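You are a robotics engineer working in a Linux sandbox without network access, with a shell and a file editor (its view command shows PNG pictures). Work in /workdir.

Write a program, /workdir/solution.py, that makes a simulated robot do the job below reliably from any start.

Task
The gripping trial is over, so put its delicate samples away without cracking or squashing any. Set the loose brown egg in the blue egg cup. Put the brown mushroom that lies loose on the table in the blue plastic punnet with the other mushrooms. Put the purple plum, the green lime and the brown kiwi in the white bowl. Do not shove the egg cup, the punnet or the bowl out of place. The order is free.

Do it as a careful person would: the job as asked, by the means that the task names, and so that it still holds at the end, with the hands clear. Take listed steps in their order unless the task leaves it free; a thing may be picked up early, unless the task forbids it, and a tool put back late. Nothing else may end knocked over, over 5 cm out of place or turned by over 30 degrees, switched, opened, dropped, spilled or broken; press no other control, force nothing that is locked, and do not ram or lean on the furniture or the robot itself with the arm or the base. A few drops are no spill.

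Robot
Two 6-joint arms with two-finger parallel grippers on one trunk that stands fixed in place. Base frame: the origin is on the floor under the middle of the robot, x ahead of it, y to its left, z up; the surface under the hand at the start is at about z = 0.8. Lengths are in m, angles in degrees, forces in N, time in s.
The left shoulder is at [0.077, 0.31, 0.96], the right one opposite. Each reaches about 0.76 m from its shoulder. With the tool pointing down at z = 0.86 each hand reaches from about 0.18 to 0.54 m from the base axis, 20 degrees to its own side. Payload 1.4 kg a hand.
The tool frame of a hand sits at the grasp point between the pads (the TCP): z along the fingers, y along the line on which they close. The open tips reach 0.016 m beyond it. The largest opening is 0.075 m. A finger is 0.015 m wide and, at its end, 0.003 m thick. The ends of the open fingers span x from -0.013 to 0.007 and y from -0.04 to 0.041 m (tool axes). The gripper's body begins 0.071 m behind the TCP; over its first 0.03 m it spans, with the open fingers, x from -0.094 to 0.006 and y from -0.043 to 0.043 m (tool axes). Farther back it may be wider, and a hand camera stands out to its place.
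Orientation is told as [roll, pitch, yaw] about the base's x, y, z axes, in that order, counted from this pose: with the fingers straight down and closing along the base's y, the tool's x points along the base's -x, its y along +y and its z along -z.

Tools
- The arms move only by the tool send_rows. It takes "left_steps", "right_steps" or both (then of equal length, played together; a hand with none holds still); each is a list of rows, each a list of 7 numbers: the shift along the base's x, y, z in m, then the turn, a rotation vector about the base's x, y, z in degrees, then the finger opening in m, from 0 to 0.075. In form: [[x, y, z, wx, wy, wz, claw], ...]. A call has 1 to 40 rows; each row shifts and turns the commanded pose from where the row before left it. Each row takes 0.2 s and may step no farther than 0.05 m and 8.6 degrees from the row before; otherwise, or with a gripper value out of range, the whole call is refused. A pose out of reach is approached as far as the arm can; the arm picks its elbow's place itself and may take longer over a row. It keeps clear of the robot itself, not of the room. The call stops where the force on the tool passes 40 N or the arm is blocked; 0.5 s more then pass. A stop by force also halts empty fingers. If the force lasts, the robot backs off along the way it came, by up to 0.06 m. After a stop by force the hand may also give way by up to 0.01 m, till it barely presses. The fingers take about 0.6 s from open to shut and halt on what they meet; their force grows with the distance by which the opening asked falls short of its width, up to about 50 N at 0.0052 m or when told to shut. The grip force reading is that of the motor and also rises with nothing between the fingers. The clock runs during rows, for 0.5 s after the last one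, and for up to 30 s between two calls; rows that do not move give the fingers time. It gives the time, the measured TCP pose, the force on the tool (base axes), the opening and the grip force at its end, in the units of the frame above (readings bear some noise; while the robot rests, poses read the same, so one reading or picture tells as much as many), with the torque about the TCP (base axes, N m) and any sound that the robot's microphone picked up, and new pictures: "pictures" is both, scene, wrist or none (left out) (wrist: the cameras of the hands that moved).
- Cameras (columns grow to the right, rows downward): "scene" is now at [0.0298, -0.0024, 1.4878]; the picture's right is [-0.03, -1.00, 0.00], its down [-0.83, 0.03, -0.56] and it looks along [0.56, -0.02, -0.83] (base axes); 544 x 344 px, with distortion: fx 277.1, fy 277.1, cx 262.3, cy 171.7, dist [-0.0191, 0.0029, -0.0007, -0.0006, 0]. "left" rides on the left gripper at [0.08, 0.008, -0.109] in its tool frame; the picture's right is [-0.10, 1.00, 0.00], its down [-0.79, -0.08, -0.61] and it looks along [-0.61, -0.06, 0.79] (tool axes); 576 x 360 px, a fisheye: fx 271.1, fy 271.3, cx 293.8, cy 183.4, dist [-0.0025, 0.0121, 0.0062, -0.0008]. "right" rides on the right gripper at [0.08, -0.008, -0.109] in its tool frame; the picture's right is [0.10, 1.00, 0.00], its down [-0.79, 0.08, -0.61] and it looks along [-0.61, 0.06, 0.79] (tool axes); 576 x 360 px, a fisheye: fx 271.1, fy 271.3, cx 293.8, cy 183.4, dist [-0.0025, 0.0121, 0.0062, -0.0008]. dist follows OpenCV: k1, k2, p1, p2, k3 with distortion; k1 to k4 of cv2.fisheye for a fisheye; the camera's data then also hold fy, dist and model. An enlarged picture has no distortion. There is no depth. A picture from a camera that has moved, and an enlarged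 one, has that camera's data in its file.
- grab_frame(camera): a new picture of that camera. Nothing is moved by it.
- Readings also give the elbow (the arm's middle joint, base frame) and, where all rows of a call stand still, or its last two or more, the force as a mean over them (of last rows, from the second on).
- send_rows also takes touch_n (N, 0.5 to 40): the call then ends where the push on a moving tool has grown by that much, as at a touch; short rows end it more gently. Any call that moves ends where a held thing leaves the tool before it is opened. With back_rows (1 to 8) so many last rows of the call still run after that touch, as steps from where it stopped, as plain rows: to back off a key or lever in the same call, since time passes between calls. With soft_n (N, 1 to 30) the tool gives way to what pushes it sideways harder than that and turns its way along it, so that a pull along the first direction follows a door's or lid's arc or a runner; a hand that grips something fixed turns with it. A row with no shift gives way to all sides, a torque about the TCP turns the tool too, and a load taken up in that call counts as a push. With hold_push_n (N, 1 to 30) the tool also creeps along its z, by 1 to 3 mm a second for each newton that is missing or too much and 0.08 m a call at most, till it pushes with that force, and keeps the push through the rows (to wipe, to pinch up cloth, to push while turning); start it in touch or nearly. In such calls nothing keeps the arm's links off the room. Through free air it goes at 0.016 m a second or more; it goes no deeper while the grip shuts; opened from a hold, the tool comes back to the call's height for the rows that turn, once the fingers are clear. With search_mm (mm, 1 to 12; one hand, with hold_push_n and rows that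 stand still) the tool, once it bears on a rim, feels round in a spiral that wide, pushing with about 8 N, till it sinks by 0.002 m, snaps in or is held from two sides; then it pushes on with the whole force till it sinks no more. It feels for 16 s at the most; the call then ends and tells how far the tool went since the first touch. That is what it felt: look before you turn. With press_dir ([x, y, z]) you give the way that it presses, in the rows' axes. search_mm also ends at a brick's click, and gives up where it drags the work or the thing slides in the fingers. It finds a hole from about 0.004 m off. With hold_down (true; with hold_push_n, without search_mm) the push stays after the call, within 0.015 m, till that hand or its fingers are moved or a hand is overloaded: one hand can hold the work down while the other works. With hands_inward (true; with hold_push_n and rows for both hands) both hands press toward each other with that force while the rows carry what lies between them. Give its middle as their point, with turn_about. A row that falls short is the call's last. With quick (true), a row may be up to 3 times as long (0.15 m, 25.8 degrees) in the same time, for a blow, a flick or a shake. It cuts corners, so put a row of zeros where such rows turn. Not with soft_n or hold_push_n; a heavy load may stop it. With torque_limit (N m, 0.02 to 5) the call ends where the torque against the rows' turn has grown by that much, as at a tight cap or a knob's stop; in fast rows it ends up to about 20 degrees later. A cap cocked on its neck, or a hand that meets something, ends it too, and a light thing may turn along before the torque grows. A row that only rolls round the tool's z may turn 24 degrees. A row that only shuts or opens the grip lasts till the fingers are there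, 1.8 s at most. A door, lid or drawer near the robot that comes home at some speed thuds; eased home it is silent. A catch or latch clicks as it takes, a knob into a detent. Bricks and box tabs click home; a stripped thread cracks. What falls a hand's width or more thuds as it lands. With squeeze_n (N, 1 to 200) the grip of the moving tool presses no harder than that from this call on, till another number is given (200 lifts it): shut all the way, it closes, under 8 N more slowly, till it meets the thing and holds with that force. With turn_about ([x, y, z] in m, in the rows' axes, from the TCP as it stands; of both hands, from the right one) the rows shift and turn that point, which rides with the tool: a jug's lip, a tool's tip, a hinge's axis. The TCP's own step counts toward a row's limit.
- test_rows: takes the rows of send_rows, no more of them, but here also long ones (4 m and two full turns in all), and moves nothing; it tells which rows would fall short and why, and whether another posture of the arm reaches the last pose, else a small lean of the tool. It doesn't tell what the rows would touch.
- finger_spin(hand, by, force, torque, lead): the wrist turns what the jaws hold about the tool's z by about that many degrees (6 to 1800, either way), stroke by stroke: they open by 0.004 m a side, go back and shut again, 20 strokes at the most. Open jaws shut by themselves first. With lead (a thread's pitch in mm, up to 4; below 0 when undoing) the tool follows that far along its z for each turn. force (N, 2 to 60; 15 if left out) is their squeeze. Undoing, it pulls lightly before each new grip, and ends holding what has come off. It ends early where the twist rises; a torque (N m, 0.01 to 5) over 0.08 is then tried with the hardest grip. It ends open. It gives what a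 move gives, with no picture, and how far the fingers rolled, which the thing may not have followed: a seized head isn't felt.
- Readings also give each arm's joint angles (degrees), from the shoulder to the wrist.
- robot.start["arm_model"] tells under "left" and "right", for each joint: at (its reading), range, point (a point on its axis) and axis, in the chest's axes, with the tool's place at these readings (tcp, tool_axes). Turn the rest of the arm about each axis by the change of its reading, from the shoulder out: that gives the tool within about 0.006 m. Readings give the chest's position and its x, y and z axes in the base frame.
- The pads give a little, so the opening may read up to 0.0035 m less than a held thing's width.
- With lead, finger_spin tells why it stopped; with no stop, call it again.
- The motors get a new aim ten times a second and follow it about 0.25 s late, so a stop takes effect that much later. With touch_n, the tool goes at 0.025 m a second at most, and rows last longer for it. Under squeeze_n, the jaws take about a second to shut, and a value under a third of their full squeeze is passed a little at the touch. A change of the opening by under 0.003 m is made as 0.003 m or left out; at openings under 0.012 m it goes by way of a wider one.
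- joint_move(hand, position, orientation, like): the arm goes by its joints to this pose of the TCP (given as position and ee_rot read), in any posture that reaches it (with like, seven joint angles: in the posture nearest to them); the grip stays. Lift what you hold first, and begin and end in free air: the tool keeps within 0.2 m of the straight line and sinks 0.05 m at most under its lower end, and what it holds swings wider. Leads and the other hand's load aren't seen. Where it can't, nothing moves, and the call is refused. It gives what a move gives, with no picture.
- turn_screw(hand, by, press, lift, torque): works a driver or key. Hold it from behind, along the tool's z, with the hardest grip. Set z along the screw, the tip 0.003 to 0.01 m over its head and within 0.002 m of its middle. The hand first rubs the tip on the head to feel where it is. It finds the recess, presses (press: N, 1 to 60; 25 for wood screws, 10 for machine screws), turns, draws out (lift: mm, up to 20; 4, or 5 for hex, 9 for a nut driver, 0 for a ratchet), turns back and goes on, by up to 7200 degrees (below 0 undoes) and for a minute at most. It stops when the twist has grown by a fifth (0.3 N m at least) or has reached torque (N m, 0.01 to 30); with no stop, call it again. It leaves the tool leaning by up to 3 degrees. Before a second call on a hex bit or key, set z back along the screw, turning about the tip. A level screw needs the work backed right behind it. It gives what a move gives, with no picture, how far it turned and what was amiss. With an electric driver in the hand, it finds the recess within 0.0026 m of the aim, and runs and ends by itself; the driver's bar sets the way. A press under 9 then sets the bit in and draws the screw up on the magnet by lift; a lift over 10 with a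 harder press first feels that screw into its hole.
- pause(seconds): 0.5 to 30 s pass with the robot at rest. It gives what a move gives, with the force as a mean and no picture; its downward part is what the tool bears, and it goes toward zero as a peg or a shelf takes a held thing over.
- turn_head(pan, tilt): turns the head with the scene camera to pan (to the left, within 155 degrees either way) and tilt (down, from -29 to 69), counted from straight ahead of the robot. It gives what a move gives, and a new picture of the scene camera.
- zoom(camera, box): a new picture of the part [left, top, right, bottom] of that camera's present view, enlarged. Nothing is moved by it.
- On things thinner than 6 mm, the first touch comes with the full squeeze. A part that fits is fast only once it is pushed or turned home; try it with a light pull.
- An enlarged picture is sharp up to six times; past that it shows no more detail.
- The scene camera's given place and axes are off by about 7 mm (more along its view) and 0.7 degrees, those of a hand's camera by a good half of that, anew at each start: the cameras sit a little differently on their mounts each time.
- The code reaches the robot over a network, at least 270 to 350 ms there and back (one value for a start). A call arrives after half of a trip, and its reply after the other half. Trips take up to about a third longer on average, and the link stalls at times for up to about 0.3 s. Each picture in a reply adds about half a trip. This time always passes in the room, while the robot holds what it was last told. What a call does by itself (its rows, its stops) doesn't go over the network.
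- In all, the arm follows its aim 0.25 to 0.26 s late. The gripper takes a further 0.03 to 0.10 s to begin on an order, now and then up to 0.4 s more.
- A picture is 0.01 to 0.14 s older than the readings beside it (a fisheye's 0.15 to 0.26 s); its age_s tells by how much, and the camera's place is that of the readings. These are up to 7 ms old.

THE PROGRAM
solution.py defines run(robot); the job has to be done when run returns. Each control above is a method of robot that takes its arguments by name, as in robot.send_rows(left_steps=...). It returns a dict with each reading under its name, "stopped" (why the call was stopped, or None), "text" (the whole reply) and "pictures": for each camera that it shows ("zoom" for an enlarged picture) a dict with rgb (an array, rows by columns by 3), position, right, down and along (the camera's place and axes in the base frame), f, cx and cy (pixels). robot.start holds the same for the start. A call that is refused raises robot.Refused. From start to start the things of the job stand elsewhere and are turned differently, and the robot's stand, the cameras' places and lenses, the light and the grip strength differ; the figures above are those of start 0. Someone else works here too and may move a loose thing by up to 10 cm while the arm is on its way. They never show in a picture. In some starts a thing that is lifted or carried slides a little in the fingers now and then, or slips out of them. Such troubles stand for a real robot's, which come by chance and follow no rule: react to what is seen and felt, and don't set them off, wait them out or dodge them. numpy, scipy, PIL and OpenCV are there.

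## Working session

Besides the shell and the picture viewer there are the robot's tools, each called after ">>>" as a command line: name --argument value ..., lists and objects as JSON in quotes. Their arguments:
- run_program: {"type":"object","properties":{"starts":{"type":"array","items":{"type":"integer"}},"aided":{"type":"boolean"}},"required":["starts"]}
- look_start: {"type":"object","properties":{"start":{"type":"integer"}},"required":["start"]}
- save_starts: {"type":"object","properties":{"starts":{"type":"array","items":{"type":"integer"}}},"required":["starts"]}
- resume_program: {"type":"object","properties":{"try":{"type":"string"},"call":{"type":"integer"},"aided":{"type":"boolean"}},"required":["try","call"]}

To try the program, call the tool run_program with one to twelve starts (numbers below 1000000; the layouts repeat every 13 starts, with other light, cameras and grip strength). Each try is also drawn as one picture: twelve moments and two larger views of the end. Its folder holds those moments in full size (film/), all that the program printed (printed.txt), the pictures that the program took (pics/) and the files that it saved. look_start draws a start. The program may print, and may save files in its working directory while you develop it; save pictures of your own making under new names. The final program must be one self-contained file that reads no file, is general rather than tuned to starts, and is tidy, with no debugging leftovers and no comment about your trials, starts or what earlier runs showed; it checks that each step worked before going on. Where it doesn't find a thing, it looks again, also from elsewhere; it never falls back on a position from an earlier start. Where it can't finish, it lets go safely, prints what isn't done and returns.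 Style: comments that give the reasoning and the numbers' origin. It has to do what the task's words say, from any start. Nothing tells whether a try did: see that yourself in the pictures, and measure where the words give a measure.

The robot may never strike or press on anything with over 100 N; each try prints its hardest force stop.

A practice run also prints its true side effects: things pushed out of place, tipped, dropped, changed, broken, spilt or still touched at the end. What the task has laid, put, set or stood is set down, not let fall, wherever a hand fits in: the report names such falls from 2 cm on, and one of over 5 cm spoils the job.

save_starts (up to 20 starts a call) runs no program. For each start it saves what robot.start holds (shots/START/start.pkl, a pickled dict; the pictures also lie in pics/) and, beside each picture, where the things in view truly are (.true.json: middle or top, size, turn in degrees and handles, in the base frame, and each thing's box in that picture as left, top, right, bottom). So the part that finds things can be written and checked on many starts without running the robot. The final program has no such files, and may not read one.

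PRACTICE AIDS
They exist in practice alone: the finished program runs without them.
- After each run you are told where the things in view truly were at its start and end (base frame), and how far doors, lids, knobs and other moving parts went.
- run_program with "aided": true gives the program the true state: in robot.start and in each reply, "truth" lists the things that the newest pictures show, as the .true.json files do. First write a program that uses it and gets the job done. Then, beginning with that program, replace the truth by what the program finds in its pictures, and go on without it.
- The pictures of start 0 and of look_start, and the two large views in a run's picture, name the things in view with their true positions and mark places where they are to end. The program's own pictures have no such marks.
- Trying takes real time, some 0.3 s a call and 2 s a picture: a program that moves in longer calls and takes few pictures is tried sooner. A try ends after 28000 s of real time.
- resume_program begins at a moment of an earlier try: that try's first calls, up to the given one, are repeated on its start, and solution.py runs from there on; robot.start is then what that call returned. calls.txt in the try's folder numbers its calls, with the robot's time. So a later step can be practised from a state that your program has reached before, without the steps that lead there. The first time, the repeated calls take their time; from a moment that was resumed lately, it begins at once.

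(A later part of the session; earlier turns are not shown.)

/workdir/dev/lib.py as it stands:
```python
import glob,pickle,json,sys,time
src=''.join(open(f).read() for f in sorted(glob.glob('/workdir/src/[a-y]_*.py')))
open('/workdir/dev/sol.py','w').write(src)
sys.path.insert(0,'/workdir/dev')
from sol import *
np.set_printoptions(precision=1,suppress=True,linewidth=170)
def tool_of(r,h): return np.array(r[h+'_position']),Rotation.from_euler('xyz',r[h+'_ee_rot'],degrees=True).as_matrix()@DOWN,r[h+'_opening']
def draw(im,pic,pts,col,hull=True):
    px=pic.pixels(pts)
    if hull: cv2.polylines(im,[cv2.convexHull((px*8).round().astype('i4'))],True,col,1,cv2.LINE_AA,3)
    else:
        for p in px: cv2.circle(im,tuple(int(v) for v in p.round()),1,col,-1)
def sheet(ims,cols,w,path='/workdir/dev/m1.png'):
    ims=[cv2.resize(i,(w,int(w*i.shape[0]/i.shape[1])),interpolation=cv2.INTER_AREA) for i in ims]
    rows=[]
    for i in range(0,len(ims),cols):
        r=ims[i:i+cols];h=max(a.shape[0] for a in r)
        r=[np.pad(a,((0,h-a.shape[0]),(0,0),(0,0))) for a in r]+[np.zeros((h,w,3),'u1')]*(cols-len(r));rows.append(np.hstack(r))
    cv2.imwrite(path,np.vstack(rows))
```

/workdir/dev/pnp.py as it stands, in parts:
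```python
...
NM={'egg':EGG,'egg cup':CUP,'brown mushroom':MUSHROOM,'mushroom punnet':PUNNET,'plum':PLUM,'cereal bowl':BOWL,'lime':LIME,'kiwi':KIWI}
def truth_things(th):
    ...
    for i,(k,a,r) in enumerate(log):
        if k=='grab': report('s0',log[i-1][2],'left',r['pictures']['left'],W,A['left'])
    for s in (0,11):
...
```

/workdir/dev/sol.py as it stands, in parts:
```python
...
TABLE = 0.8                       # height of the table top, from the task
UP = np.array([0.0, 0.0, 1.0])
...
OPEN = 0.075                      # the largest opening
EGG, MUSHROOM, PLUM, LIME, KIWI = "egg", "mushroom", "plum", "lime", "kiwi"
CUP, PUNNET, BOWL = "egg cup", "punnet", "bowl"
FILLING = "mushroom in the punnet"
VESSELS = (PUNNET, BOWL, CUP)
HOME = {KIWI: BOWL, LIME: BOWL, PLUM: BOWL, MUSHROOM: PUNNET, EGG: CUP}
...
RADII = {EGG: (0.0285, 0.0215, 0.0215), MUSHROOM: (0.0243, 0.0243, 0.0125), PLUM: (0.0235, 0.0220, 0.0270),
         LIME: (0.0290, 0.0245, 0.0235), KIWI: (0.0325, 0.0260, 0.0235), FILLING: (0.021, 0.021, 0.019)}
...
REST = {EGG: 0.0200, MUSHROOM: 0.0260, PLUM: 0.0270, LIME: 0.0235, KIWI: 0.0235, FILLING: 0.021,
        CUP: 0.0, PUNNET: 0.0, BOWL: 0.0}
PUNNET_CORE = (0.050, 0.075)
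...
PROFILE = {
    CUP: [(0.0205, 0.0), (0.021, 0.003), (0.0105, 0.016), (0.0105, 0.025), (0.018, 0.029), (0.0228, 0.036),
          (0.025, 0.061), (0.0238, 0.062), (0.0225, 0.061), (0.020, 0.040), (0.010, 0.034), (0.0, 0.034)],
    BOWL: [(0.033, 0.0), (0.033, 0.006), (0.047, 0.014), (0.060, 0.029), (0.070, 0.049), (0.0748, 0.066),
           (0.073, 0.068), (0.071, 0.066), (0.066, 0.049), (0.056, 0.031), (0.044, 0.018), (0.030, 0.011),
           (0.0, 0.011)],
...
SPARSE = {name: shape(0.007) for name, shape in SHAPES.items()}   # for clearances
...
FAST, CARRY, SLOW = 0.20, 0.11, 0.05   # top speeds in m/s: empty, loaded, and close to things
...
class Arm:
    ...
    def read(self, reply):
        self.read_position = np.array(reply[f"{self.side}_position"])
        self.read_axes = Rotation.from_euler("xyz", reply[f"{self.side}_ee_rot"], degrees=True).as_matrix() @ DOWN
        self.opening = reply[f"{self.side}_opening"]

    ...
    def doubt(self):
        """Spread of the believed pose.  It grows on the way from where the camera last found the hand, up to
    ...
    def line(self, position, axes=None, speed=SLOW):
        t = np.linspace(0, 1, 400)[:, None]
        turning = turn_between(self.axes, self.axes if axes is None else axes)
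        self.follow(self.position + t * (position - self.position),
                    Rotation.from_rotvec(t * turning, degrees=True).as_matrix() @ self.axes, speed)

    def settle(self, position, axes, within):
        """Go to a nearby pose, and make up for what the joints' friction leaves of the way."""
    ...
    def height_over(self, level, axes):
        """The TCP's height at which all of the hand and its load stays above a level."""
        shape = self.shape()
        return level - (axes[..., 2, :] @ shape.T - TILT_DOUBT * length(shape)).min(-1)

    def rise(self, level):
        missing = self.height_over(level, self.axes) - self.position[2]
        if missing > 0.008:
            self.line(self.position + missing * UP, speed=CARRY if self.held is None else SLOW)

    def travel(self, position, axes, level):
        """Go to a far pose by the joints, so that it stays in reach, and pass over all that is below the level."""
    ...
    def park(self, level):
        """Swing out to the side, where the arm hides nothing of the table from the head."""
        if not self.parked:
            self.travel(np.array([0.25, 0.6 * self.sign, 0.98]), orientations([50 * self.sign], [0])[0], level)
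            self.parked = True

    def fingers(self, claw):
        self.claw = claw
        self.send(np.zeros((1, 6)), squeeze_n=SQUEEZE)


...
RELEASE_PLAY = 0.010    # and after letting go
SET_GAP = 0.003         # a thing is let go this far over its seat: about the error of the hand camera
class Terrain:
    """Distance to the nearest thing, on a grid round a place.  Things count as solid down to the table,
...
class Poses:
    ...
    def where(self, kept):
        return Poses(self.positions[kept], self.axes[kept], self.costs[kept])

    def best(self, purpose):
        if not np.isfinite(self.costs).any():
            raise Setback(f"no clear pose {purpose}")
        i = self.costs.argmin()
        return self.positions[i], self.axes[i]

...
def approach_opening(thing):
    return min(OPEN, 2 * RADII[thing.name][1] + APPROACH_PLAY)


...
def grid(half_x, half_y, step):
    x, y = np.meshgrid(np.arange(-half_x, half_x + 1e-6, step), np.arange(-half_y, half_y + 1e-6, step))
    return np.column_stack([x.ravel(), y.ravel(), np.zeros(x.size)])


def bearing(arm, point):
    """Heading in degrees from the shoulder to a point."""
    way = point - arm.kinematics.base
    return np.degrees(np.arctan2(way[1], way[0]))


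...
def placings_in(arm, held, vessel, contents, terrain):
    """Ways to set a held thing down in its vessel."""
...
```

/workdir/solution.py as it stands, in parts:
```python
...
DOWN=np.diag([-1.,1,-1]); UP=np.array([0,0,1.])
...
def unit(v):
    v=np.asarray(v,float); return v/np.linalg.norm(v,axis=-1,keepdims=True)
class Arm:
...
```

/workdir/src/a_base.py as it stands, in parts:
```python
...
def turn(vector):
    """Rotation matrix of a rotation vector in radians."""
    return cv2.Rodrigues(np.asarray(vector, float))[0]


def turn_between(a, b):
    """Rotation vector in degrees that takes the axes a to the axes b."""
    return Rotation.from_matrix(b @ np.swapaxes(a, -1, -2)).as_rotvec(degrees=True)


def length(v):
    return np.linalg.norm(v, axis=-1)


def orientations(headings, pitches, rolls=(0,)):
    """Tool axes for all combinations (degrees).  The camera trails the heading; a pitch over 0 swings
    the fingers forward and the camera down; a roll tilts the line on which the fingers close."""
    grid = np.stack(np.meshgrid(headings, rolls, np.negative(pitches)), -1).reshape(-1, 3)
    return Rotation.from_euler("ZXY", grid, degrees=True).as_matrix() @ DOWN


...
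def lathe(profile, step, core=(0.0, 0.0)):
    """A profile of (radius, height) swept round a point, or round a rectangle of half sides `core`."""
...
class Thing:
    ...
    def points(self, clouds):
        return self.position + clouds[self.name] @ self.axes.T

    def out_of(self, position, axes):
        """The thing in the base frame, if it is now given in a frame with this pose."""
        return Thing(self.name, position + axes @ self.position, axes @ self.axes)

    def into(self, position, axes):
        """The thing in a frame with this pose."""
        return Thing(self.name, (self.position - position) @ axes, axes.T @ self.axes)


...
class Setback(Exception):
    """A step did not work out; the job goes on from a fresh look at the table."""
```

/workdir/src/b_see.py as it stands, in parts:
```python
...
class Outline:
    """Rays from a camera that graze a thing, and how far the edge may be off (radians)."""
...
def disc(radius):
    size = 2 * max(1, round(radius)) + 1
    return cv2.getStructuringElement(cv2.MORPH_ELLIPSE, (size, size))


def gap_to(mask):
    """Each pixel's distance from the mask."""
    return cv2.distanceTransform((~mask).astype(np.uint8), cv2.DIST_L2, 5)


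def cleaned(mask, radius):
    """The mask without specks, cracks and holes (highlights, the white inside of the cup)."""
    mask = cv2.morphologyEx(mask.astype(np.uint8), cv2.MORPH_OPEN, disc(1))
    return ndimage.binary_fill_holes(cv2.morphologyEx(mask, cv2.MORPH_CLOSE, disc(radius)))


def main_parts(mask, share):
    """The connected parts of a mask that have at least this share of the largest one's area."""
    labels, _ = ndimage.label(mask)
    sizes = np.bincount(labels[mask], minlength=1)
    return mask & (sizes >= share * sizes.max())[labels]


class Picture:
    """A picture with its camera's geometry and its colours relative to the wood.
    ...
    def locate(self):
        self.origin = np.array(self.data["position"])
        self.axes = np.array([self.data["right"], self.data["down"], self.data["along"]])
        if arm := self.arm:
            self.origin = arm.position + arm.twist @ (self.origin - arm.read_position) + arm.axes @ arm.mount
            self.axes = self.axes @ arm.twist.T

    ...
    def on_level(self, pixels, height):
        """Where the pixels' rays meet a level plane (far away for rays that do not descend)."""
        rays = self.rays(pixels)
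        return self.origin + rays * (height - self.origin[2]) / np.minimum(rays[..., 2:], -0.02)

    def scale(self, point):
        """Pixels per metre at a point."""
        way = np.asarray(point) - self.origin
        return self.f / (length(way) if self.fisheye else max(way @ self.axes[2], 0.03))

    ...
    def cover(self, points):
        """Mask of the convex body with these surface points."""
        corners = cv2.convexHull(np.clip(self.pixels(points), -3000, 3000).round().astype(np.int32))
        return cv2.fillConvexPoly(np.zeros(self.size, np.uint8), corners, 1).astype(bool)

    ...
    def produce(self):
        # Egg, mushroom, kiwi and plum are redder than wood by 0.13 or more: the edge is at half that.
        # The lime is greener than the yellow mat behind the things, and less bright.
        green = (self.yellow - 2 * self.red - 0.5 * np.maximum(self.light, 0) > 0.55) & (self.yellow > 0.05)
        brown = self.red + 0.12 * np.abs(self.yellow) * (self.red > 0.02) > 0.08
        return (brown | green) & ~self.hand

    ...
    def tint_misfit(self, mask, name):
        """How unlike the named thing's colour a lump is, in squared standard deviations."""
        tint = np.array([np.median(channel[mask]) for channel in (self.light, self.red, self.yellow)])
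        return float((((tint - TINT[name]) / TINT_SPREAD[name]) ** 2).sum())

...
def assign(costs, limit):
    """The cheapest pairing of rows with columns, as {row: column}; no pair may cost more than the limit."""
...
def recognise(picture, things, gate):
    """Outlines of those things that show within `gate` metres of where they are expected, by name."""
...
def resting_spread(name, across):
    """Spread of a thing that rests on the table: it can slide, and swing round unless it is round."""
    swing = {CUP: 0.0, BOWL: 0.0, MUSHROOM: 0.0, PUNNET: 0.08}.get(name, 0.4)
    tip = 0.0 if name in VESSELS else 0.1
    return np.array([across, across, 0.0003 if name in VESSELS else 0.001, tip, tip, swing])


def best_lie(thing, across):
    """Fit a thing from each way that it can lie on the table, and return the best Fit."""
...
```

```bash
cd /workdir; cat > src/e_job.py <<'E'


# ---------------------------------------------------------------------------------------------------
# The job
# ---------------------------------------------------------------------------------------------------

ATTEMPTS = 6   # for each thing
RIM = {name: max(height for _, height in profile) for name, profile in PROFILE.items()}


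def upright(position, heading=0.0):
    return np.array([*position[:2], TABLE]), turn(heading * UP)


def within_reach(points):
    """The part of the table that the job can lie on: ahead of the robot and within an arm's length."""
    return (points[..., 0] > 0.25) & (np.hypot(points[..., 0] - 0.08, np.abs(points[..., 1]) - 0.31) < 0.76)


def spot_vessels(picture):
    """Rough places of the vessels in a picture that looks down on the table."""
    found = {}

    def lump_like(mask, height, radius):
        fitting = []
        for lump in picture.lumps(mask, 0.6 * radius * picture.scale([0.75, 0.0, TABLE])):
            middle = picture.on_level(lump.middle, height)
            misfit = abs(np.log(lump.radius / picture.scale(middle) / radius))
            if within_reach(middle) and misfit < 0.45:
                fitting.append((misfit, lump, middle))
        return min(fitting, key=lambda item: item[0], default=(None, None, None))[1:]

    blue = cleaned(picture.blue(), 1)
    lump, middle = lump_like(blue, TABLE + 0.035, 0.065)
    if lump:
        # An opening wider than the cup parts the two where they touch in the picture.
        body = main_parts(cv2.morphologyEx(blue.astype(np.uint8), cv2.MORPH_OPEN, disc(0.6 * lump.radius)) > 0, 1)
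        spots = picture.on_level(np.argwhere(body)[:, ::-1], TABLE + 0.035)
        long_way = np.linalg.eigh(np.cov(spots[:, :2].T))[1][:, 1]
        found[PUNNET] = Thing(PUNNET, *upright(spots.mean(0), -np.arctan(long_way[0] / (long_way[1] + 1e-9))))
        blue &= gap_to(body) > 0.2 * lump.radius
    white = picture.white()
    lump, middle = lump_like(white, TABLE + 0.055, 0.062)
    if lump:
        found[BOWL] = Thing(BOWL, *upright(middle))
    for lump in picture.lumps(blue, 3):
        spots = picture.on_level(np.argwhere(blue & (gap_to(lump.mask) < 2 * lump.radius))[:, ::-1], TABLE + 0.028)
        if CUP not in found and within_reach(spots.mean(0)) and lump.radius < 0.04 * picture.scale(spots.mean(0)):
            found[CUP] = Thing(CUP, *upright(spots.mean(0)))
    return found


def lies_in(picture, lump, vessel):
    """Whether a lump is where something in the vessel would show."""
    height = {CUP: 0.072, BOWL: 0.048, PUNNET: 0.025}[vessel.name]
    off = (picture.on_level(lump.middle, TABLE + height) - vessel.position) @ vessel.axes
    if vessel.name == PUNNET:
        return (np.abs(off[:2]) < np.array(PUNNET_CORE) + 0.008).all()
    return length(off[:2]) < (0.016 if vessel.name == CUP else 0.062)


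def spot_loose(picture, names, vessels):
    """Rough places of those of the named things that lie on the table."""
    lumps, middles = [], []
    for lump in picture.lumps(picture.produce(), 0.011 * picture.scale([0.75, 0.0, TABLE])):
        middle = picture.on_level(lump.middle, TABLE + 0.023)
        if within_reach(middle) and not any(lies_in(picture, lump, vessel) for vessel in vessels):
            lumps.append(lump)
            middles.append(middle)
    # All five show a circle of about 22 mm radius, unless they are partly hidden.
    costs = [[picture.tint_misfit(lump.mask, name) + (np.log(lump.radius / picture.scale(middle) / 0.022) / 0.2) ** 2
              for lump, middle in zip(lumps, middles)] for name in names]
    return {names[i]: Thing(names[i], middles[j]) for i, j in assign(costs, 22).items()}


class Job:
    def __init__(self, robot):
        self.robot = robot
        self.arms = [Arm(robot, side) for side in ("left", "right")]
        self.things = {}     # by name: the vessels, and what lies loose on the table
        self.contents = {name: [] for name in VESSELS}   # what is in each vessel, in the vessel's frame
        self.spotted = {}    # rough places at the last survey of the things that have been left alone since
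        self.let_go = set()  # things that have been set down in their vessel
        self.done = set()    # and have been seen there since
        self.overview = None
        self.egg_turns = 0

    # ----- what is where ---------------------------------------------------------------------------

    def everything(self, but=None):
        things = [thing for thing in self.things.values() if thing.name != but]
        for name, contents in self.contents.items():
            if vessel := self.things.get(name):
                things += [thing.out_of(vessel.position, vessel.axes) for thing in contents]
        return things

    def level(self):
        """A height 15 mm over everything, wherever it may have been moved."""
        return 0.015 + max([thing.points(SPARSE)[:, 2].max() for thing in self.everything()] + [TABLE + RIM[BOWL]])

    def close_up(self, picture, things):
        """An enlarged picture of these things, or the picture itself if they nearly fill it."""
        pixels = picture.pixels(np.vstack([thing.points(SPARSE) for thing in things]))
        margin = 0.014 * picture.scale(things[0].position)
        low, high = np.clip([pixels.min(0) - margin, pixels.max(0) + margin], 0, picture.size[::-1])
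        if (high - low).max() > 0.85 * picture.size[0] or (high - low).min() < 8:
            return picture
        reply = self.robot.zoom(camera=picture.arm.side if picture.arm else "scene",
                                box=[int(value) for value in (*low, *high)])
        return Picture(reply["pictures"]["zoom"], picture.wood, picture.arm)

    def measure(self, picture, rough):
        """Fit the shapes of newly spotted things to enlarged pictures."""
        for name, guess in rough.items():
            if name in self.things and length(self.spotted.get(name, np.inf) - guess.position) < 0.004:
                continue
            self.spotted[name] = guess.position
            near = self.close_up(picture, [guess])
            outline = recognise(near, list({**rough, **self.things, name: guess}.values()), 0.03).get(name)
            self.things[name] = best_lie(replace(guess, outlines=(outline,)), 0.015).things[0] if outline else guess
            if name in VESSELS:
                self.contents[name] = [thing.into(self.things[name].position, self.things[name].axes)
                                       for thing in self.contents_of(self.things[name], near)]

    def contents_of(self, vessel, picture):
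        least = 0.008 * picture.scale(vessel.position)
        if vessel.name == PUNNET:
            mouth = lathe([(0.006, RIM[PUNNET])], 0.01, PUNNET_CORE) @ vessel.axes.T + vessel.position
            return [Thing(FILLING, picture.on_level(lump.middle, TABLE + REST[FILLING]))
                    for lump in picture.lumps(picture.cover(mouth) & ~picture.blue(), least)]
        names = [name for name in self.let_go if HOME[name] == vessel.name]
        lumps = [lump for lump in picture.lumps(picture.produce(), least) if lies_in(picture, lump, vessel)]
        costs = [[picture.tint_misfit(lump.mask, name) + (lump.radius / least - 2.8) ** 2 for lump in lumps]
                 for name in names]
        found = []
        for i, j in assign(costs, 30).items():
            middle = picture.on_level(lumps[j].middle, TABLE + (0.064 if vessel.name == CUP else 0.040))
            thing = Thing(names[i], middle, turn([0, -np.pi / 2 * (vessel.name == CUP), 0]))
            if outline := picture.outline(lumps[j].mask):
                thing = fit([replace(thing, outlines=(outline,))], [[0.01, 0.01, 0.004, 0.5, 0.5, 1.0]]).things[0]
            found.append(thing)
        return found

    def survey(self):
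        """Look at the whole table with the arms out of the way."""
        for arm in self.arms:
            arm.park(self.level())
        self.overview = picture = Picture(self.robot.turn_head(pan=0, tilt=52)["pictures"]["scene"])
        vessels = spot_vessels(picture)
        self.things = {name: thing for name, thing in self.things.items() if name in vessels or name in HOME}
        self.measure(picture, vessels)
        filled = [self.things[name] for name in vessels if name != CUP or EGG in self.let_go]
        loose = spot_loose(picture, list(HOME), filled)
        self.things = {name: thing for name, thing in self.things.items() if name in vessels or name in loose}
        self.measure(picture, loose)
        inside = {MUSHROOM if thing.name == FILLING else thing.name
                  for contents in self.contents.values() for thing in contents}
        self.done = (self.let_go & inside) - set(loose)

    def locate_hand(self, arm, outlines, focus):
        """Correct the hand's believed pose, and the things' places, so that all agrees with these outlines."""
        seen = [replace(thing, outlines=(outlines[name], *thing.outlines[:2 * (name == focus)]))
                for name, thing in self.things.items() if name in outlines]
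        if not seen:
            return {}
        # The scene camera places things against each other to about 3 mm.
        result = fit(seen, [resting_spread(thing.name, 0.003) for thing in seen], arm.position, arm.doubt())
        arm.shift, arm.twist = arm.shift + result.shift, result.twist @ arm.twist
        good = {}
        for thing, miss in zip(result.things, result.misses):
            if miss < 0.002:
                good[thing.name] = thing
                self.things[thing.name] = replace(thing, outlines=self.things[thing.name].outlines)
        return good

    def look(self, arm, focus=None):
        """Find the hand among the things with its own camera; measure the focus, and what it holds, closely."""
        def expected():
            return self.everything() + ([arm.held.out_of(arm.position, arm.axes)] if arm.held else [])

        wide = Picture(self.robot.grab_frame(camera=arm.side)["pictures"][arm.side], arm.wood, arm)
        arm.wood = wide.wood
        self.locate_hand(arm, recognise(wide, expected(), 0.025 + 3 * arm.doubt()[0]), None)
        wide.locate()
        outlines = recognise(wide, expected(), 0.02)
        subjects = [thing for thing in expected() if thing.name == focus] + expected()[-1:] * bool(arm.held)
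        if subjects and (near := self.close_up(wide, subjects)) is not wide:
            sharp = recognise(near, expected(), 0.02)
            outlines.update({thing.name: sharp[thing.name] for thing in subjects if thing.name in sharp})
        if arm.held:
            self.measure_held(arm, outlines.get(arm.held.name))
        seen = self.locate_hand(arm, outlines, focus)
        arm.located_at = arm.read_position, arm.read_axes
        if focus:
            if focus not in seen:
                raise Setback(f"the {focus} is not where it was")
            self.things[focus] = best_lie(seen[focus], 0.0005).things[0] if focus == EGG else seen[focus]

    @staticmethod
    def measure_held(arm, outline):
        """A held thing may have slid along the pads, or swung about the line between them."""
        if outline:
            outline = Outline((outline.origin - arm.position) @ arm.axes, outline.rays @ arm.axes, outline.blur)
            result = fit([replace(arm.held, outlines=(outline,))], [[0.006, 0.001, 0.006, 0.05, 0.1, 0.05]])
            if result.misses[0] < 0.002:
                arm.held = result.things[0]

    # ----- taking and putting ----------------------------------------------------------------------

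    def go_over(self, arm, position, axes):
        """Travel to above a pose, a little back along the fingers, from where the camera sees the place."""
        lookout = position - 0.04 * axes[:, 2]
        lookout[2] = max(position[2] + 0.05, arm.height_over(self.level(), axes))
        arm.travel(lookout, axes, self.level())

    def approach(self, arm, focus, plan, standoff):
        """Bring the hand to the best pose of a plan, which is made anew after each look.

        The last look is taken from `standoff` right above the pose, so that little can go astray after it.
        """
        position, axes = plan().best(f"at the {focus or 'table'}")
        self.go_over(arm, position, axes)
        for _ in range(6):
            self.look(arm, focus)
            poses = plan()
            # A change of mind has to pay for itself.
            poses.costs += (np.minimum((length(turn_between(axes, poses.axes)) / 9) ** 2, 8)
                            + np.minimum((length(poses.positions - position) / 0.012) ** 2, 4))
            position, axes = poses.best(f"at the {focus or 'table'}")
            above = position + standoff * UP
            turning = length(turn_between(arm.axes, axes))
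            if length(above - arm.position) < 0.010 and turning < 8:
                arm.settle(above, axes, 0.003)
                arm.settle(position, axes, 0.002)
                return
            if turning > 20:
                self.go_over(arm, position, axes)
                continue
            if length(above - arm.position) > 0.015:
                arm.rise(self.level())
            arm.line(np.array([*above[:2], max(above[2], arm.position[2])]), axes, CARRY)
            arm.settle(above, axes, 0.004)
        raise Setback(f"the hand does not come to rest over the {focus or 'table'}")

    def terrain(self, name, but=None):
        return Terrain(self.everything(but), self.things[name].position)

    def grasps(self, arm, name):
        return grasps(arm, self.things[name], self.terrain(name, but=name))

    def egg_grasps(self, arm):
        return egg_grasps(arm, self.things[EGG], self.things[CUP], self.terrain(EGG, but=EGG),
                          self.terrain(CUP, but=EGG))

    def placings(self, arm, held):
        home = HOME[held.name]
        return placings_in(arm, held, self.things[home], self.contents[home], self.terrain(home, but=held.name))

    def take(self, arm, name, plan):
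        self.spotted.pop(name, None)
        arm.claw = approach_opening(self.things[name])
        self.approach(arm, name, plan, 0.035)
        arm.fingers(0.0)
        thing = self.things.pop(name).into(arm.position, arm.axes)
        if not 0.7 < arm.opening / (2 * RADII[name][1]) < 1.2:
            raise Setback(f"the fingers closed to {arm.opening * 1000:.0f} mm on the {name}")
        # The pads centre the thing between them, and swing its long axis square to their line.
        thing.position[1] = 0
        if name in (EGG, KIWI, LIME):
            thing.axes = turn(np.cross(thing.axes[:, 0], unit(thing.axes[:, 0] * [1, 0, 1]))) @ thing.axes
        arm.held = thing
        arm.rise(self.level())

    def release(self, arm):
        arm.held = None
        arm.fingers(min(OPEN, arm.opening + RELEASE_PLAY + 0.002))
        arm.line(arm.position + 0.045 * UP)
        arm.rise(self.level())

    def put(self, arm):
        name = arm.held.name
        self.spotted.pop(HOME[name], None)
        self.approach(arm, HOME[name], lambda: self.placings(arm, arm.held), 0.022 if name == EGG else 0.035)
        self.let_go.add(name)
        self.release(arm)

    def free_spot(self, arm, was):
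        """A place of bare wood, well inside the table's edge and the arm's reach, near where a thing was."""
        spots = grid(0.25, 0.4, 0.01) + [0.5, was.position[1], TABLE]
        picture = self.overview
        bare = picture.bare() | (gap_to(picture.cover(was.points(SPARSE))) < 4)
        u, v = np.clip(picture.pixels(spots), 0, np.array(picture.size[::-1]) - 1).astype(int).T
        clear = gap_to(~cleaned(bare, 1) | ~ndimage.binary_closing(bare, iterations=2))[v, u] / picture.scale(was.position)
        apart = np.min([length(spots[:, None, :2] - thing.points(SPARSE)[::5, :2]).min(1)
                        for thing in self.everything()], 0)
        # With the tool pointing down, the arm has most freedom about 0.42 m from its shoulder.
        costs = (((length((spots - arm.kinematics.base)[:, :2]) - 0.42) / 0.04) ** 2
                 + 30 * np.exp(-clear / 0.018) + 30 * np.exp(-apart / 0.03) + length(spots - was.position) / 0.08)
        return spots[np.where(clear > 0.025, costs, np.inf).argmin()]

    def lay_down(self, arm, was):
        """Set the held thing on the table.  An egg is laid across the arm: so it is easiest to stand up."""
        spot = self.free_spot(arm, was) + (REST[was.name] - SET_GAP) * UP
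        axes = orientations(bearing(arm, spot) + np.arange(-130, 131, 5), np.arange(-40, 56, 5), (-14, -7, 0, 7, 14))

        def plan():
            lie = axes @ arm.held.axes
            if was.name == EGG:
                outward = unit((spot - arm.kinematics.base) * [1, 1, 0])
                costs = ((lie[:, 2, 0] + 0.17) / 0.15) ** 2 + (lie[:, :, 0] @ outward / 0.3) ** 2
            else:
                costs = 60 * (1 - lie[:, 2] @ was.axes[2])
            return placings(arm, arm.held, spot[None], axes, costs[None], Terrain(self.everything(), spot))

        self.approach(arm, None, plan, 0.03)
        self.release(arm)

    def move(self, name):
        """One attempt to put a thing in its vessel, or to lay the egg so that it can be."""
        if name not in self.things or HOME[name] not in self.things:
            raise Setback(f"the {name if name not in self.things else HOME[name]} is not to be seen")
        was, upend = self.things[name], name == EGG
        costs = [self.cost_with(arm, name) for arm in self.arms]
        if upend and min(costs) > 22 + 15 * self.egg_turns:
            upend, costs = False, [self.grasps(arm, name).least() for arm in self.arms]
            self.egg_turns += 1
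        if not np.isfinite(min(costs)):
            raise Setback(f"neither hand has a clear way to the {name}")
        arm = self.arms[int(np.argmin(costs))]
        try:
            self.take(arm, name, lambda: self.egg_grasps(arm) if upend else self.grasps(arm, name))
            if upend or name != EGG:
                self.put(arm)
        finally:
            self.free_hand(arm, was)

    def cost_with(self, arm, name):
        if name == EGG:
            return self.egg_grasps(arm).least()
        poses = self.grasps(arm, name)
        if not np.isfinite(poses.least()):
            return np.inf
        return poses.least() + self.placings(arm, self.things[name].into(*poses.best(name))).least()

    def free_hand(self, arm, was):
        """Leave the hand empty, open and over everything."""
        if arm.held:
            self.lay_down(arm, was)
        elif arm.claw == 0:
            arm.fingers(approach_opening(was))
        arm.rise(self.level())

    def work(self):
        attempts = dict.fromkeys(HOME, 0)
        while True:
            self.survey()
            # What has failed waits for the others, which may be in its way.  The egg is last by HOME's
            # order: the hand has to swing low and wide to stand it up.
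            waiting = [name for name in HOME if name not in self.done and attempts[name] < ATTEMPTS]
            if not waiting:
                return
            name = min(waiting, key=lambda name: attempts[name] // 2)
            attempts[name] += 1
            try:
                self.move(name)
            except Setback as setback:
                print(f"{setback}; looking again")


def run(robot):
    job = Job(robot)
    try:
        job.work()
    except (Setback, robot.Refused) as trouble:
        print(f"cannot go on: {trouble}")
    for name, home in HOME.items():
        print(f"the {name} is in the {home}" if name in job.done else f"NOT DONE: the {name} is not in the {home}")
E
cat > dev/tail.py <<'E'


# ======== development only ========
import pickle, time, traceback
np.set_printoptions(precision=1, suppress=True, linewidth=170)
_run = run
LOG, TXT = [], []
def note(*a): TXT.append(' '.join(str(x) for x in a))
_NM={'egg':EGG,'egg cup':CUP,'brown mushroom':MUSHROOM,'mushroom punnet':PUNNET,'plum':PLUM,'cereal bowl':BOWL,'lime':LIME,'kiwi':KIWI}
class Rec:
    def __init__(s, robot): s.r, s.start, s.Refused, s.truth, s.t, s.n = robot, robot.start, robot.Refused, {}, 0, 0; LOG.append(('start', {}, robot.start))
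    def __getattr__(s, k):
        def call(**kw):
            r = getattr(s.r, k)(**kw); LOG.append((k, kw, r)); s.t = r.get('time', s.t); s.n += 1
            for t in r.get('truth') or []:
                if t['name'] in _NM: s.truth[_NM[t['name']]] = t
            return r
        return call
def hpr(R):
    e = Rotation.from_matrix(R @ DOWN.T).as_euler('ZXY', degrees=True); return np.array([e[0], -e[2], e[1]]).round(0)
def _wrap(cls, name, after):
    f = getattr(cls, name)
    def g(self, *a, **k):
        t = time.process_time()
        try: r = f(self, *a, **k)
        except Setback as e: note('  !', name, e); raise
        after(self, a, r, time.process_time() - t); return r
    setattr(cls, name, g)
def _true(j, n):
    t = j.robot.truth.get(n)
    if t is None: return None
    p = np.array(t['centre'])
    if n in VESSELS: p[2] = TABLE
    if n == MUSHROOM: p[2] += 0.007
    return p
def _err(j, t):
    p = _true(j, t.name); return '' if p is None else f'err{(t.position - p) * 1000}'
def _lie(t): a = t.axes[:, 0]; return f'h{np.degrees(np.arctan2(a[1], a[0])):.0f}/d{-np.degrees(np.arcsin(a[2])):.0f}'
def _survey(j, a, r, dt):
    note(f'#{j.robot.n} t={j.robot.t:.0f} SURVEY cpu{dt:.1f} done', sorted(j.done), {k: len(v) for k, v in j.contents.items()})
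    for t in j.everything():
        if t.name != FILLING: note('     ', t.name, t.position * 1000, _lie(t), _err(j, t))
def _look(j, a, r, dt):
    arm, f = a[0], a[1]
    s = f'#{j.robot.n} t={j.robot.t:.0f} look {arm.side} {f} cpu{dt:.1f} at{arm.position * 1000}{hpr(arm.axes)} shift{arm.shift * 1000} twist{turn_between(np.eye(3), arm.twist)}'
    if f: s += f' {_lie(j.things[f])} {_err(j, j.things[f])}'
    if arm.held: s += f' held{arm.held.position * 1000} {_err(j, arm.held.out_of(arm.position, arm.axes))}'
    note(s)
_fit = fit
def fit(things, *a):
    r = _fit(things, *a)
    if len(a) > 1: note('        fit', ' '.join(f'{t.name[:5]}:{len(t.outlines[0].rays)}/{m * 1000:.1f}/{length(t.position - g.position) * 1000:.0f}' for t, g, m in zip(r.things, things, r.misses)))
    return r
_wrap(Job, 'survey', _survey); _wrap(Job, 'look', _look)
def _appr(j, a, r, dt):
    arm = a[0]
    note(f'#{j.robot.n} t={j.robot.t:.0f} ARRIVED {a[1]} cpu{dt:.1f} at{arm.position * 1000}{hpr(arm.axes)}')
    if VERBOSE: j.robot.grab_frame(camera=arm.side)
    if arm.held:
        h = arm.held.out_of(arm.position, arm.axes); note('      release', h.position * 1000, _lie(h), _err(j, h), 'true', _true(j, h.name) is not None and _true(j, h.name) * 1000, j.robot.truth.get(h.name, {}).get('tilt'))
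_wrap(Job, 'approach', _appr)
_wrap(Job, 'cost_with', lambda j, a, r, dt: note('   cost', a[0].side, a[1], round(r, 1), f'cpu{dt:.1f}'))
_wrap(Job, 'take', lambda j, a, r, dt: note(f'#{j.robot.n} TOOK', a[1], 'opening', a[0].opening, 'held', a[0].held.position * 1000))
_wrap(Job, 'move', lambda *a: None)
VERBOSE = False
def run(robot):
    global VERBOSE
    VERBOSE = 'truth' in robot.start
    t = time.time()
    try: _run(Rec(robot))
    except Exception: note(traceback.format_exc()); print(traceback.format_exc()[-600:])
    finally:
        note('real', round(time.time() - t))
        for k, kw, r in LOG:
            for p in r.get('pictures', {}).values():
                if isinstance(p['rgb'], np.ndarray): p['rgb'] = cv2.imencode('.png', p['rgb'])[1].tobytes()
        pickle.dump(LOG, open('log.pkl', 'wb')); open('notes.txt', 'w').write('\n'.join(TXT) + '\n')
E
cat > dev/build.py <<'E'
import glob,sys
src=''.join(open(f).read() for f in sorted(glob.glob('/workdir/src/[a-y]_*.py')))
if sys.argv[1:]!=['clean']: src+=open('/workdir/dev/tail.py').read()
open('/workdir/solution.py','w').write(src);compile(src,'s','exec')
E
cd dev; cat > t.py <<'E'
from lib import *
from pnp import NM,truth_things
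# offline: spotting on start pictures
for k in range(0,26):
    r=pickle.load(open(f'/workdir/shots/{k}/start.pkl','rb'));W=truth_things(json.load(open(f'/workdir/shots/{k}/pics/000_scene.true.json'))['things'])
    p=Picture(r['pictures']['scene']);V=spot_vessels(p);L=spot_loose(p,list(HOME),[v for v in V.values() if v.name!=CUP]);A={**V,**L}
    print(k,' '.join(f"{n[:5]}:"+('MISS' if n not in A else 'extra' if n not in W else '%d,%d'%tuple((A[n].position-W[n].position)[:2]*1000)) for n in [*VESSELS,*HOME] if n in A or n in W))
E
python t.py
```

```text
0 punne:-3,-2 bowl:12,16 egg c:-16,-11 kiwi:4,0 lime:-8,-5 plum:MISS mushr:-4,-5 egg:-5,-13
1 punne:-22,-11 bowl:-37,655 egg c:MISS kiwi:-18,-20 lime:-7,-12 plum:-3,-19 mushr:-16,-15 egg:-28,-21
2 punne:2,62 bowl:11,36 egg c:47,-193 kiwi:-2,13 lime:3,12 plum:MISS mushr:-2,12 egg:-6,10
3 punne:MISS bowl:3,13 egg c:19,-228 kiwi:-11,10 lime:-6,5 plum:0,2 mushr:-9,5 egg:0,9
4 punne:9,37 bowl:193,660 egg c:156,-266 kiwi:-1,-5 lime:-3,-4 plum:6,-5 mushr:3,-18 egg:-9,-10
5 punne:4,34 bowl:131,629 egg c:2,-267 kiwi:2,-9 lime:-5,-14 plum:-1,-18 mushr:2,-10 egg:0,-6
6 punne:-6,37 bowl:-263,-672 egg c:12,-263 kiwi:4,0 lime:MISS plum:16,-1 mushr:-4,-8 egg:-7,-25
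7 punne:-4,0 bowl:32,633 egg c:MISS kiwi:-3,4 lime:-9,2 plum:-5,0 mushr:-7,-2 egg:-8,0
8 punne:18,49 bowl:26,19 egg c:14,-198 kiwi:11,0 lime:5,-7 plum:19,-11 mushr:9,0 egg:12,1
9 punne:13,10 bowl:MISS egg c:0,-4 kiwi:9,10 lime:12,4 plum:10,8 mushr:8,4 egg:11,15
10 punne:-10,5 bowl:-365,-659 egg c:-23,-4 kiwi:-7,7 lime:-11,0 plum:0,-7 mushr:-9,0 egg:-9,2
11 punne:-2,-3 bowl:11,3 egg c:-10,-11 kiwi:-11,-8 lime:0,-13 plum:MISS mushr:-7,-5 egg:-4,4
12 punne:6,51 bowl:-70,-798 egg c:48,-350 kiwi:8,14 lime:9,0 plum:17,-2 mushr:5,4 egg:6,5
13 punne:10,5 bowl:25,19 egg c:-4,-2 kiwi:12,5 lime:MISS plum:MISS mushr:8,2 egg:6,0
14 punne:-1,-4 bowl:-11,668 egg c:MISS kiwi:2,-5 lime:6,-7 plum:10,-14 mushr:0,-7 egg:-11,-9
15 punne:MISS bowl:24,22 egg c:41,-86 kiwi:6,4 lime:10,7 plum:MISS mushr:13,4 egg:8,-7
16 punne:MISS bowl:15,1 egg c:37,-230 kiwi:1,8 lime:7,2 plum:11,-3 mushr:2,7 egg:13,5
17 punne:-7,49 bowl:107,687 egg c:142,-251 kiwi:-7,4 lime:-15,11 plum:-2,7 mushr:-9,-7 egg:-14,9
18 punne:-3,35 bowl:88,596 egg c:-6,-265 kiwi:-8,-9 lime:-2,-8 plum:1,-11 mushr:-6,-12 egg:-13,-19
19 punne:0,-4 bowl:14,12 egg c:-9,-14 kiwi:0,0 lime:MISS plum:7,-16 mushr:-3,-6 egg:0,-10
20 punne:2,8 bowl:37,623 egg c:1,-3 kiwi:0,14 lime:-3,12 plum:-3,12 mushr:1,9 egg:5,9
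21 punne:3,11 bowl:19,29 egg c:-8,0 kiwi:-3,1 lime:-8,10 plum:2,7 mushr:1,5 egg:0,2
22 punne:12,4 bowl:MISS egg c:2,-8 kiwi:5,3 lime:5,-1 plum:4,1 mushr:5,-1 egg:13,9
23 punne:-10,4 bowl:-10,-2 egg c:-16,-2 kiwi:-11,2 lime:-16,1 plum:-8,-3 mushr:-8,2 egg:-11,0
24 punne:-8,6 bowl:129,712 egg c:-15,-2 kiwi:-12,3 lime:-8,0 plum:MISS mushr:-9,0 egg:-7,12
25 punne:-6,21 bowl:137,-547 egg c:-14,11 kiwi:-5,25 lime:-8,21 plum:-9,21 mushr:-6,18 egg:-5,16
```

```bash
cd /workdir/dev; cat > t2.py <<'E'
from lib import *
ims=[]
for k in (1,2,3,4,9,12):
    r=pickle.load(open(f'/workdir/shots/{k}/start.pkl','rb'))
    p=Picture(r['pictures']['scene']);im=r['pictures']['scene']['rgb'][...,::-1].copy()
    m=im//2;m[p.white()]=(255,255,255);m[p.blue()]=(255,0,0);m[p.produce()]=(0,0,255)
    ims+=[im[40:250,20:520],m[40:250,20:520]]
sheet(ims,2,700)
E
python t2.py
```

```text
(no output)
```

View /workdir/dev/m1.png

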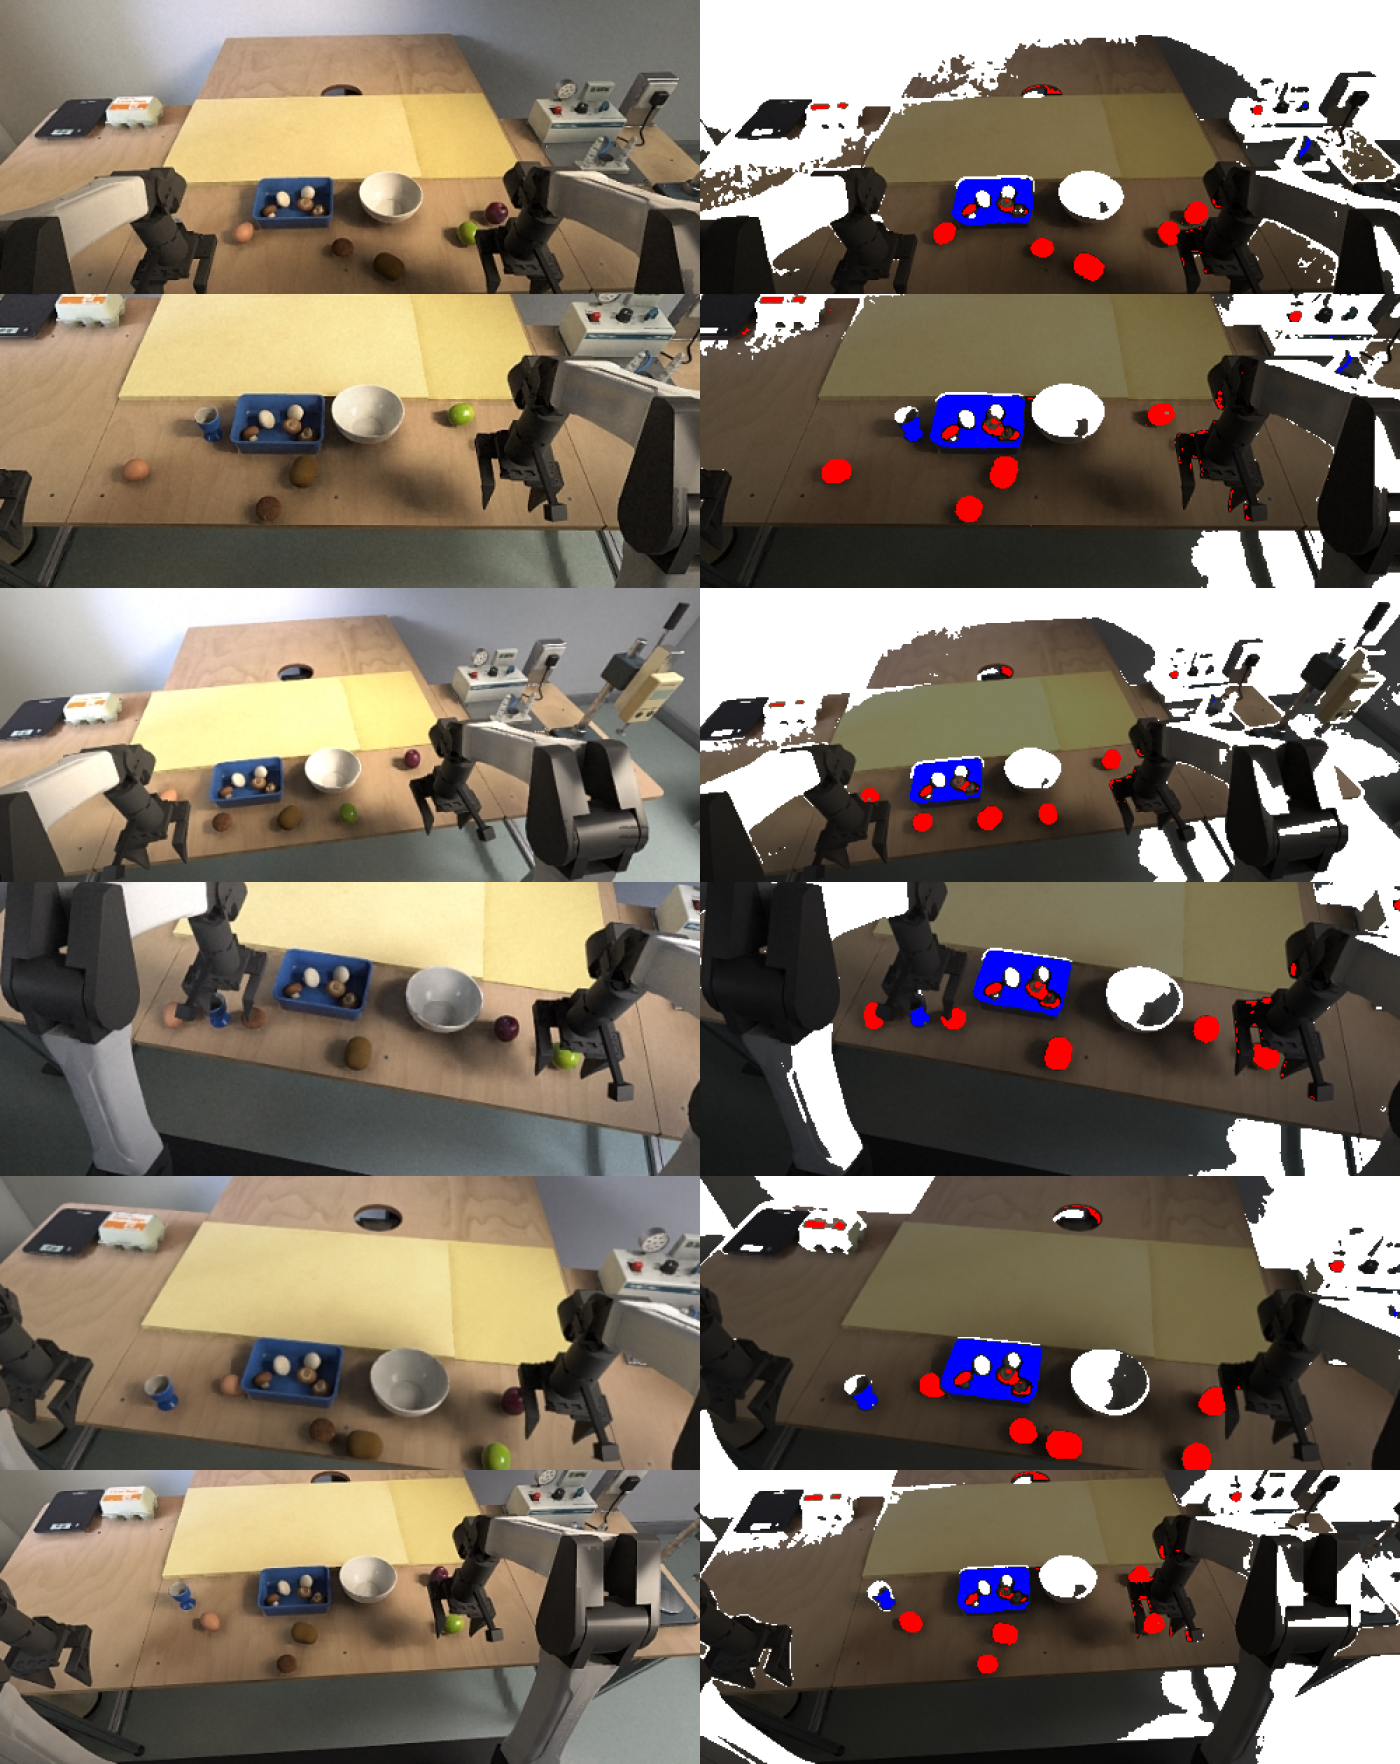

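```bash
cd /workdir; python - <<'E'
s=open('src/e_job.py').read()
a=s.index('def spot_vessels'); b=s.index('def lies_in')
s=s[:a]+'''def spot_vessels(picture):
    """Rough places of the vessels: where their colour, laid out on a map of the table, fills their shape
    and not its surroundings."""
    cell = 0.005
    x, y = np.mgrid[0.2:0.95:cell, -0.9:0.9:cell]
    patch = cell * (np.indices((57, 57)) - 28)

    def match(name, mask, height, inside, around):
        places = np.dstack([x, y, np.full_like(x, TABLE + height)])
        u, v = np.moveaxis(picture.pixels(places).astype(np.float32), 2, 0)
        laid_out = cv2.remap(mask.astype(np.float32), u, v, cv2.INTER_LINEAR)
        score = cv2.filter2D(laid_out, -1, inside / inside.sum() - around / around.sum()) * within_reach(places)
        return score.max(), Thing(name, places.reshape(-1, 3)[score.argmax()] - height * UP)

    blue, radius, matches = picture.blue(), np.hypot(*patch), []
    for heading in np.radians(np.arange(-90, 90, 10)):
        axes = turn(heading * UP)
        beyond = (np.abs(np.tensordot(patch, axes[:2, :2], (0, 0))) - PUNNET_CORE).max(2) - 0.015
        score, punnet = match(PUNNET, blue, 0.040, (beyond < 0) & (beyond > -0.03), (beyond > 0.005) & (beyond < 0.025))
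        matches.append((score, replace(punnet, axes=axes)))
    matches = [max(matches, key=lambda found: found[0]),
               match(BOWL, picture.white(), 0.066, (radius < 0.074) & (radius > 0.05), (radius > 0.08) & (radius < 0.1))]
    found = {thing.name: thing for score, thing in matches if score > 0.4}
    if PUNNET in found:
        blue &= gap_to(picture.cover(found[PUNNET].points(COLOURED))) > 0.008 * picture.scale(found[PUNNET].position)
    score, cup = match(CUP, blue, 0.025, radius < 0.024, (radius > 0.04) & (radius < 0.06))
    return {**found, CUP: cup} if score > 0.25 else found


'''+s[b:]
a=s.index('def upright'); b=s.index('def within_reach'); s=s[:a]+s[b:]
open('src/e_job.py','w').write(s)
E
cd dev; python t.py | cut -c1-60
```

```text
0 punne:-3,0 bowl:0,-5 egg c:-13,-9 kiwi:4,0 lime:-8,-5 plum
1 punne:-22,-14 bowl:-17,-15 egg c:MISS kiwi:-18,-20 lime:-7
2 punne:-4,20 bowl:3,13 egg c:-7,11 kiwi:-2,13 lime:3,12 plu
3 punne:-5,9 bowl:-5,4 egg c:MISS kiwi:-11,10 lime:-6,5 plum
4 punne:5,-2 bowl:0,-4 egg c:-1,-15 kiwi:-1,-5 lime:-3,-4 pl
5 punne:-2,-9 bowl:-3,-13 egg c:3,-10 kiwi:2,-9 lime:-5,-14 
6 punne:-5,-6 bowl:0,-6 egg c:-17,-16 kiwi:4,0 lime:MISS plu
7 punne:-5,1 bowl:-7,0 egg c:-2,-14 kiwi:-3,4 lime:-9,2 plum
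8 punne:15,2 bowl:16,-10 egg c:6,-2 kiwi:11,0 lime:5,-7 plum
9 punne:15,11 bowl:10,4 egg c:3,-4 kiwi:9,10 lime:12,4 plum:
10 punne:-13,4 bowl:-12,2 egg c:-19,-2 kiwi:-7,7 lime:-11,0 
11 punne:-3,-4 bowl:-3,-5 egg c:-9,-10 kiwi:-11,-8 lime:0,-1
12 punne:7,9 bowl:5,4 egg c:3,2 kiwi:8,14 lime:9,0 plum:17,-
13 punne:12,4 bowl:14,0 egg c:-3,0 kiwi:12,5 lime:MISS plum:
14 punne:-2,-4 bowl:2,-4 egg c:MISS kiwi:2,-5 lime:6,-7 plum
15 punne:11,4 bowl:13,3 egg c:7,-3 kiwi:6,4 lime:10,7 plum:M
16 punne:10,9 bowl:10,4 egg c:MISS kiwi:1,8 lime:7,2 plum:11
17 punne:-10,7 bowl:-10,5 egg c:-16,-5 kiwi:-7,4 lime:-15,11
18 punne:-7,-5 bowl:-3,-8 egg c:-12,-16 kiwi:-8,-9 lime:-2,-
19 punne:0,-6 bowl:0,-11 egg c:-7,-12 kiwi:0,0 lime:MISS plu
20 punne:0,11 bowl:-2,4 egg c:3,-4 kiwi:0,14 lime:-3,12 plum
21 punne:0,8 bowl:2,4 egg c:-4,3 kiwi:-3,1 lime:-8,10 plum:2
22 punne:10,1 bowl:5,-5 egg c:3,-4 kiwi:5,3 lime:5,-1 plum:4
23 punne:-13,0 bowl:-17,2 egg c:-14,-2 kiwi:-11,2 lime:-16,1
24 punne:-7,5 bowl:-7,4 egg c:-15,0 kiwi:-12,3 lime:-8,0 plu
25 punne:-8,19 bowl:-9,19 egg c:-11,12 kiwi:-5,25 lime:-8,21
```

```bash
cd /workdir; python - <<'E'
s=open('src/e_job.py').read()
s=s.replace("        clear = gap_to(~cleaned(bare, 1) | ~ndimage.binary_closing(bare, iterations=2))[v, u] / picture.scale(was.position)\n",
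"        clear = gap_to(~ndimage.binary_closing(bare, iterations=2))[v, u] / picture.scale(was.position)\n")
open('src/e_job.py','w').write(s)
E
python dev/build.py
```

```text
(no output)
```

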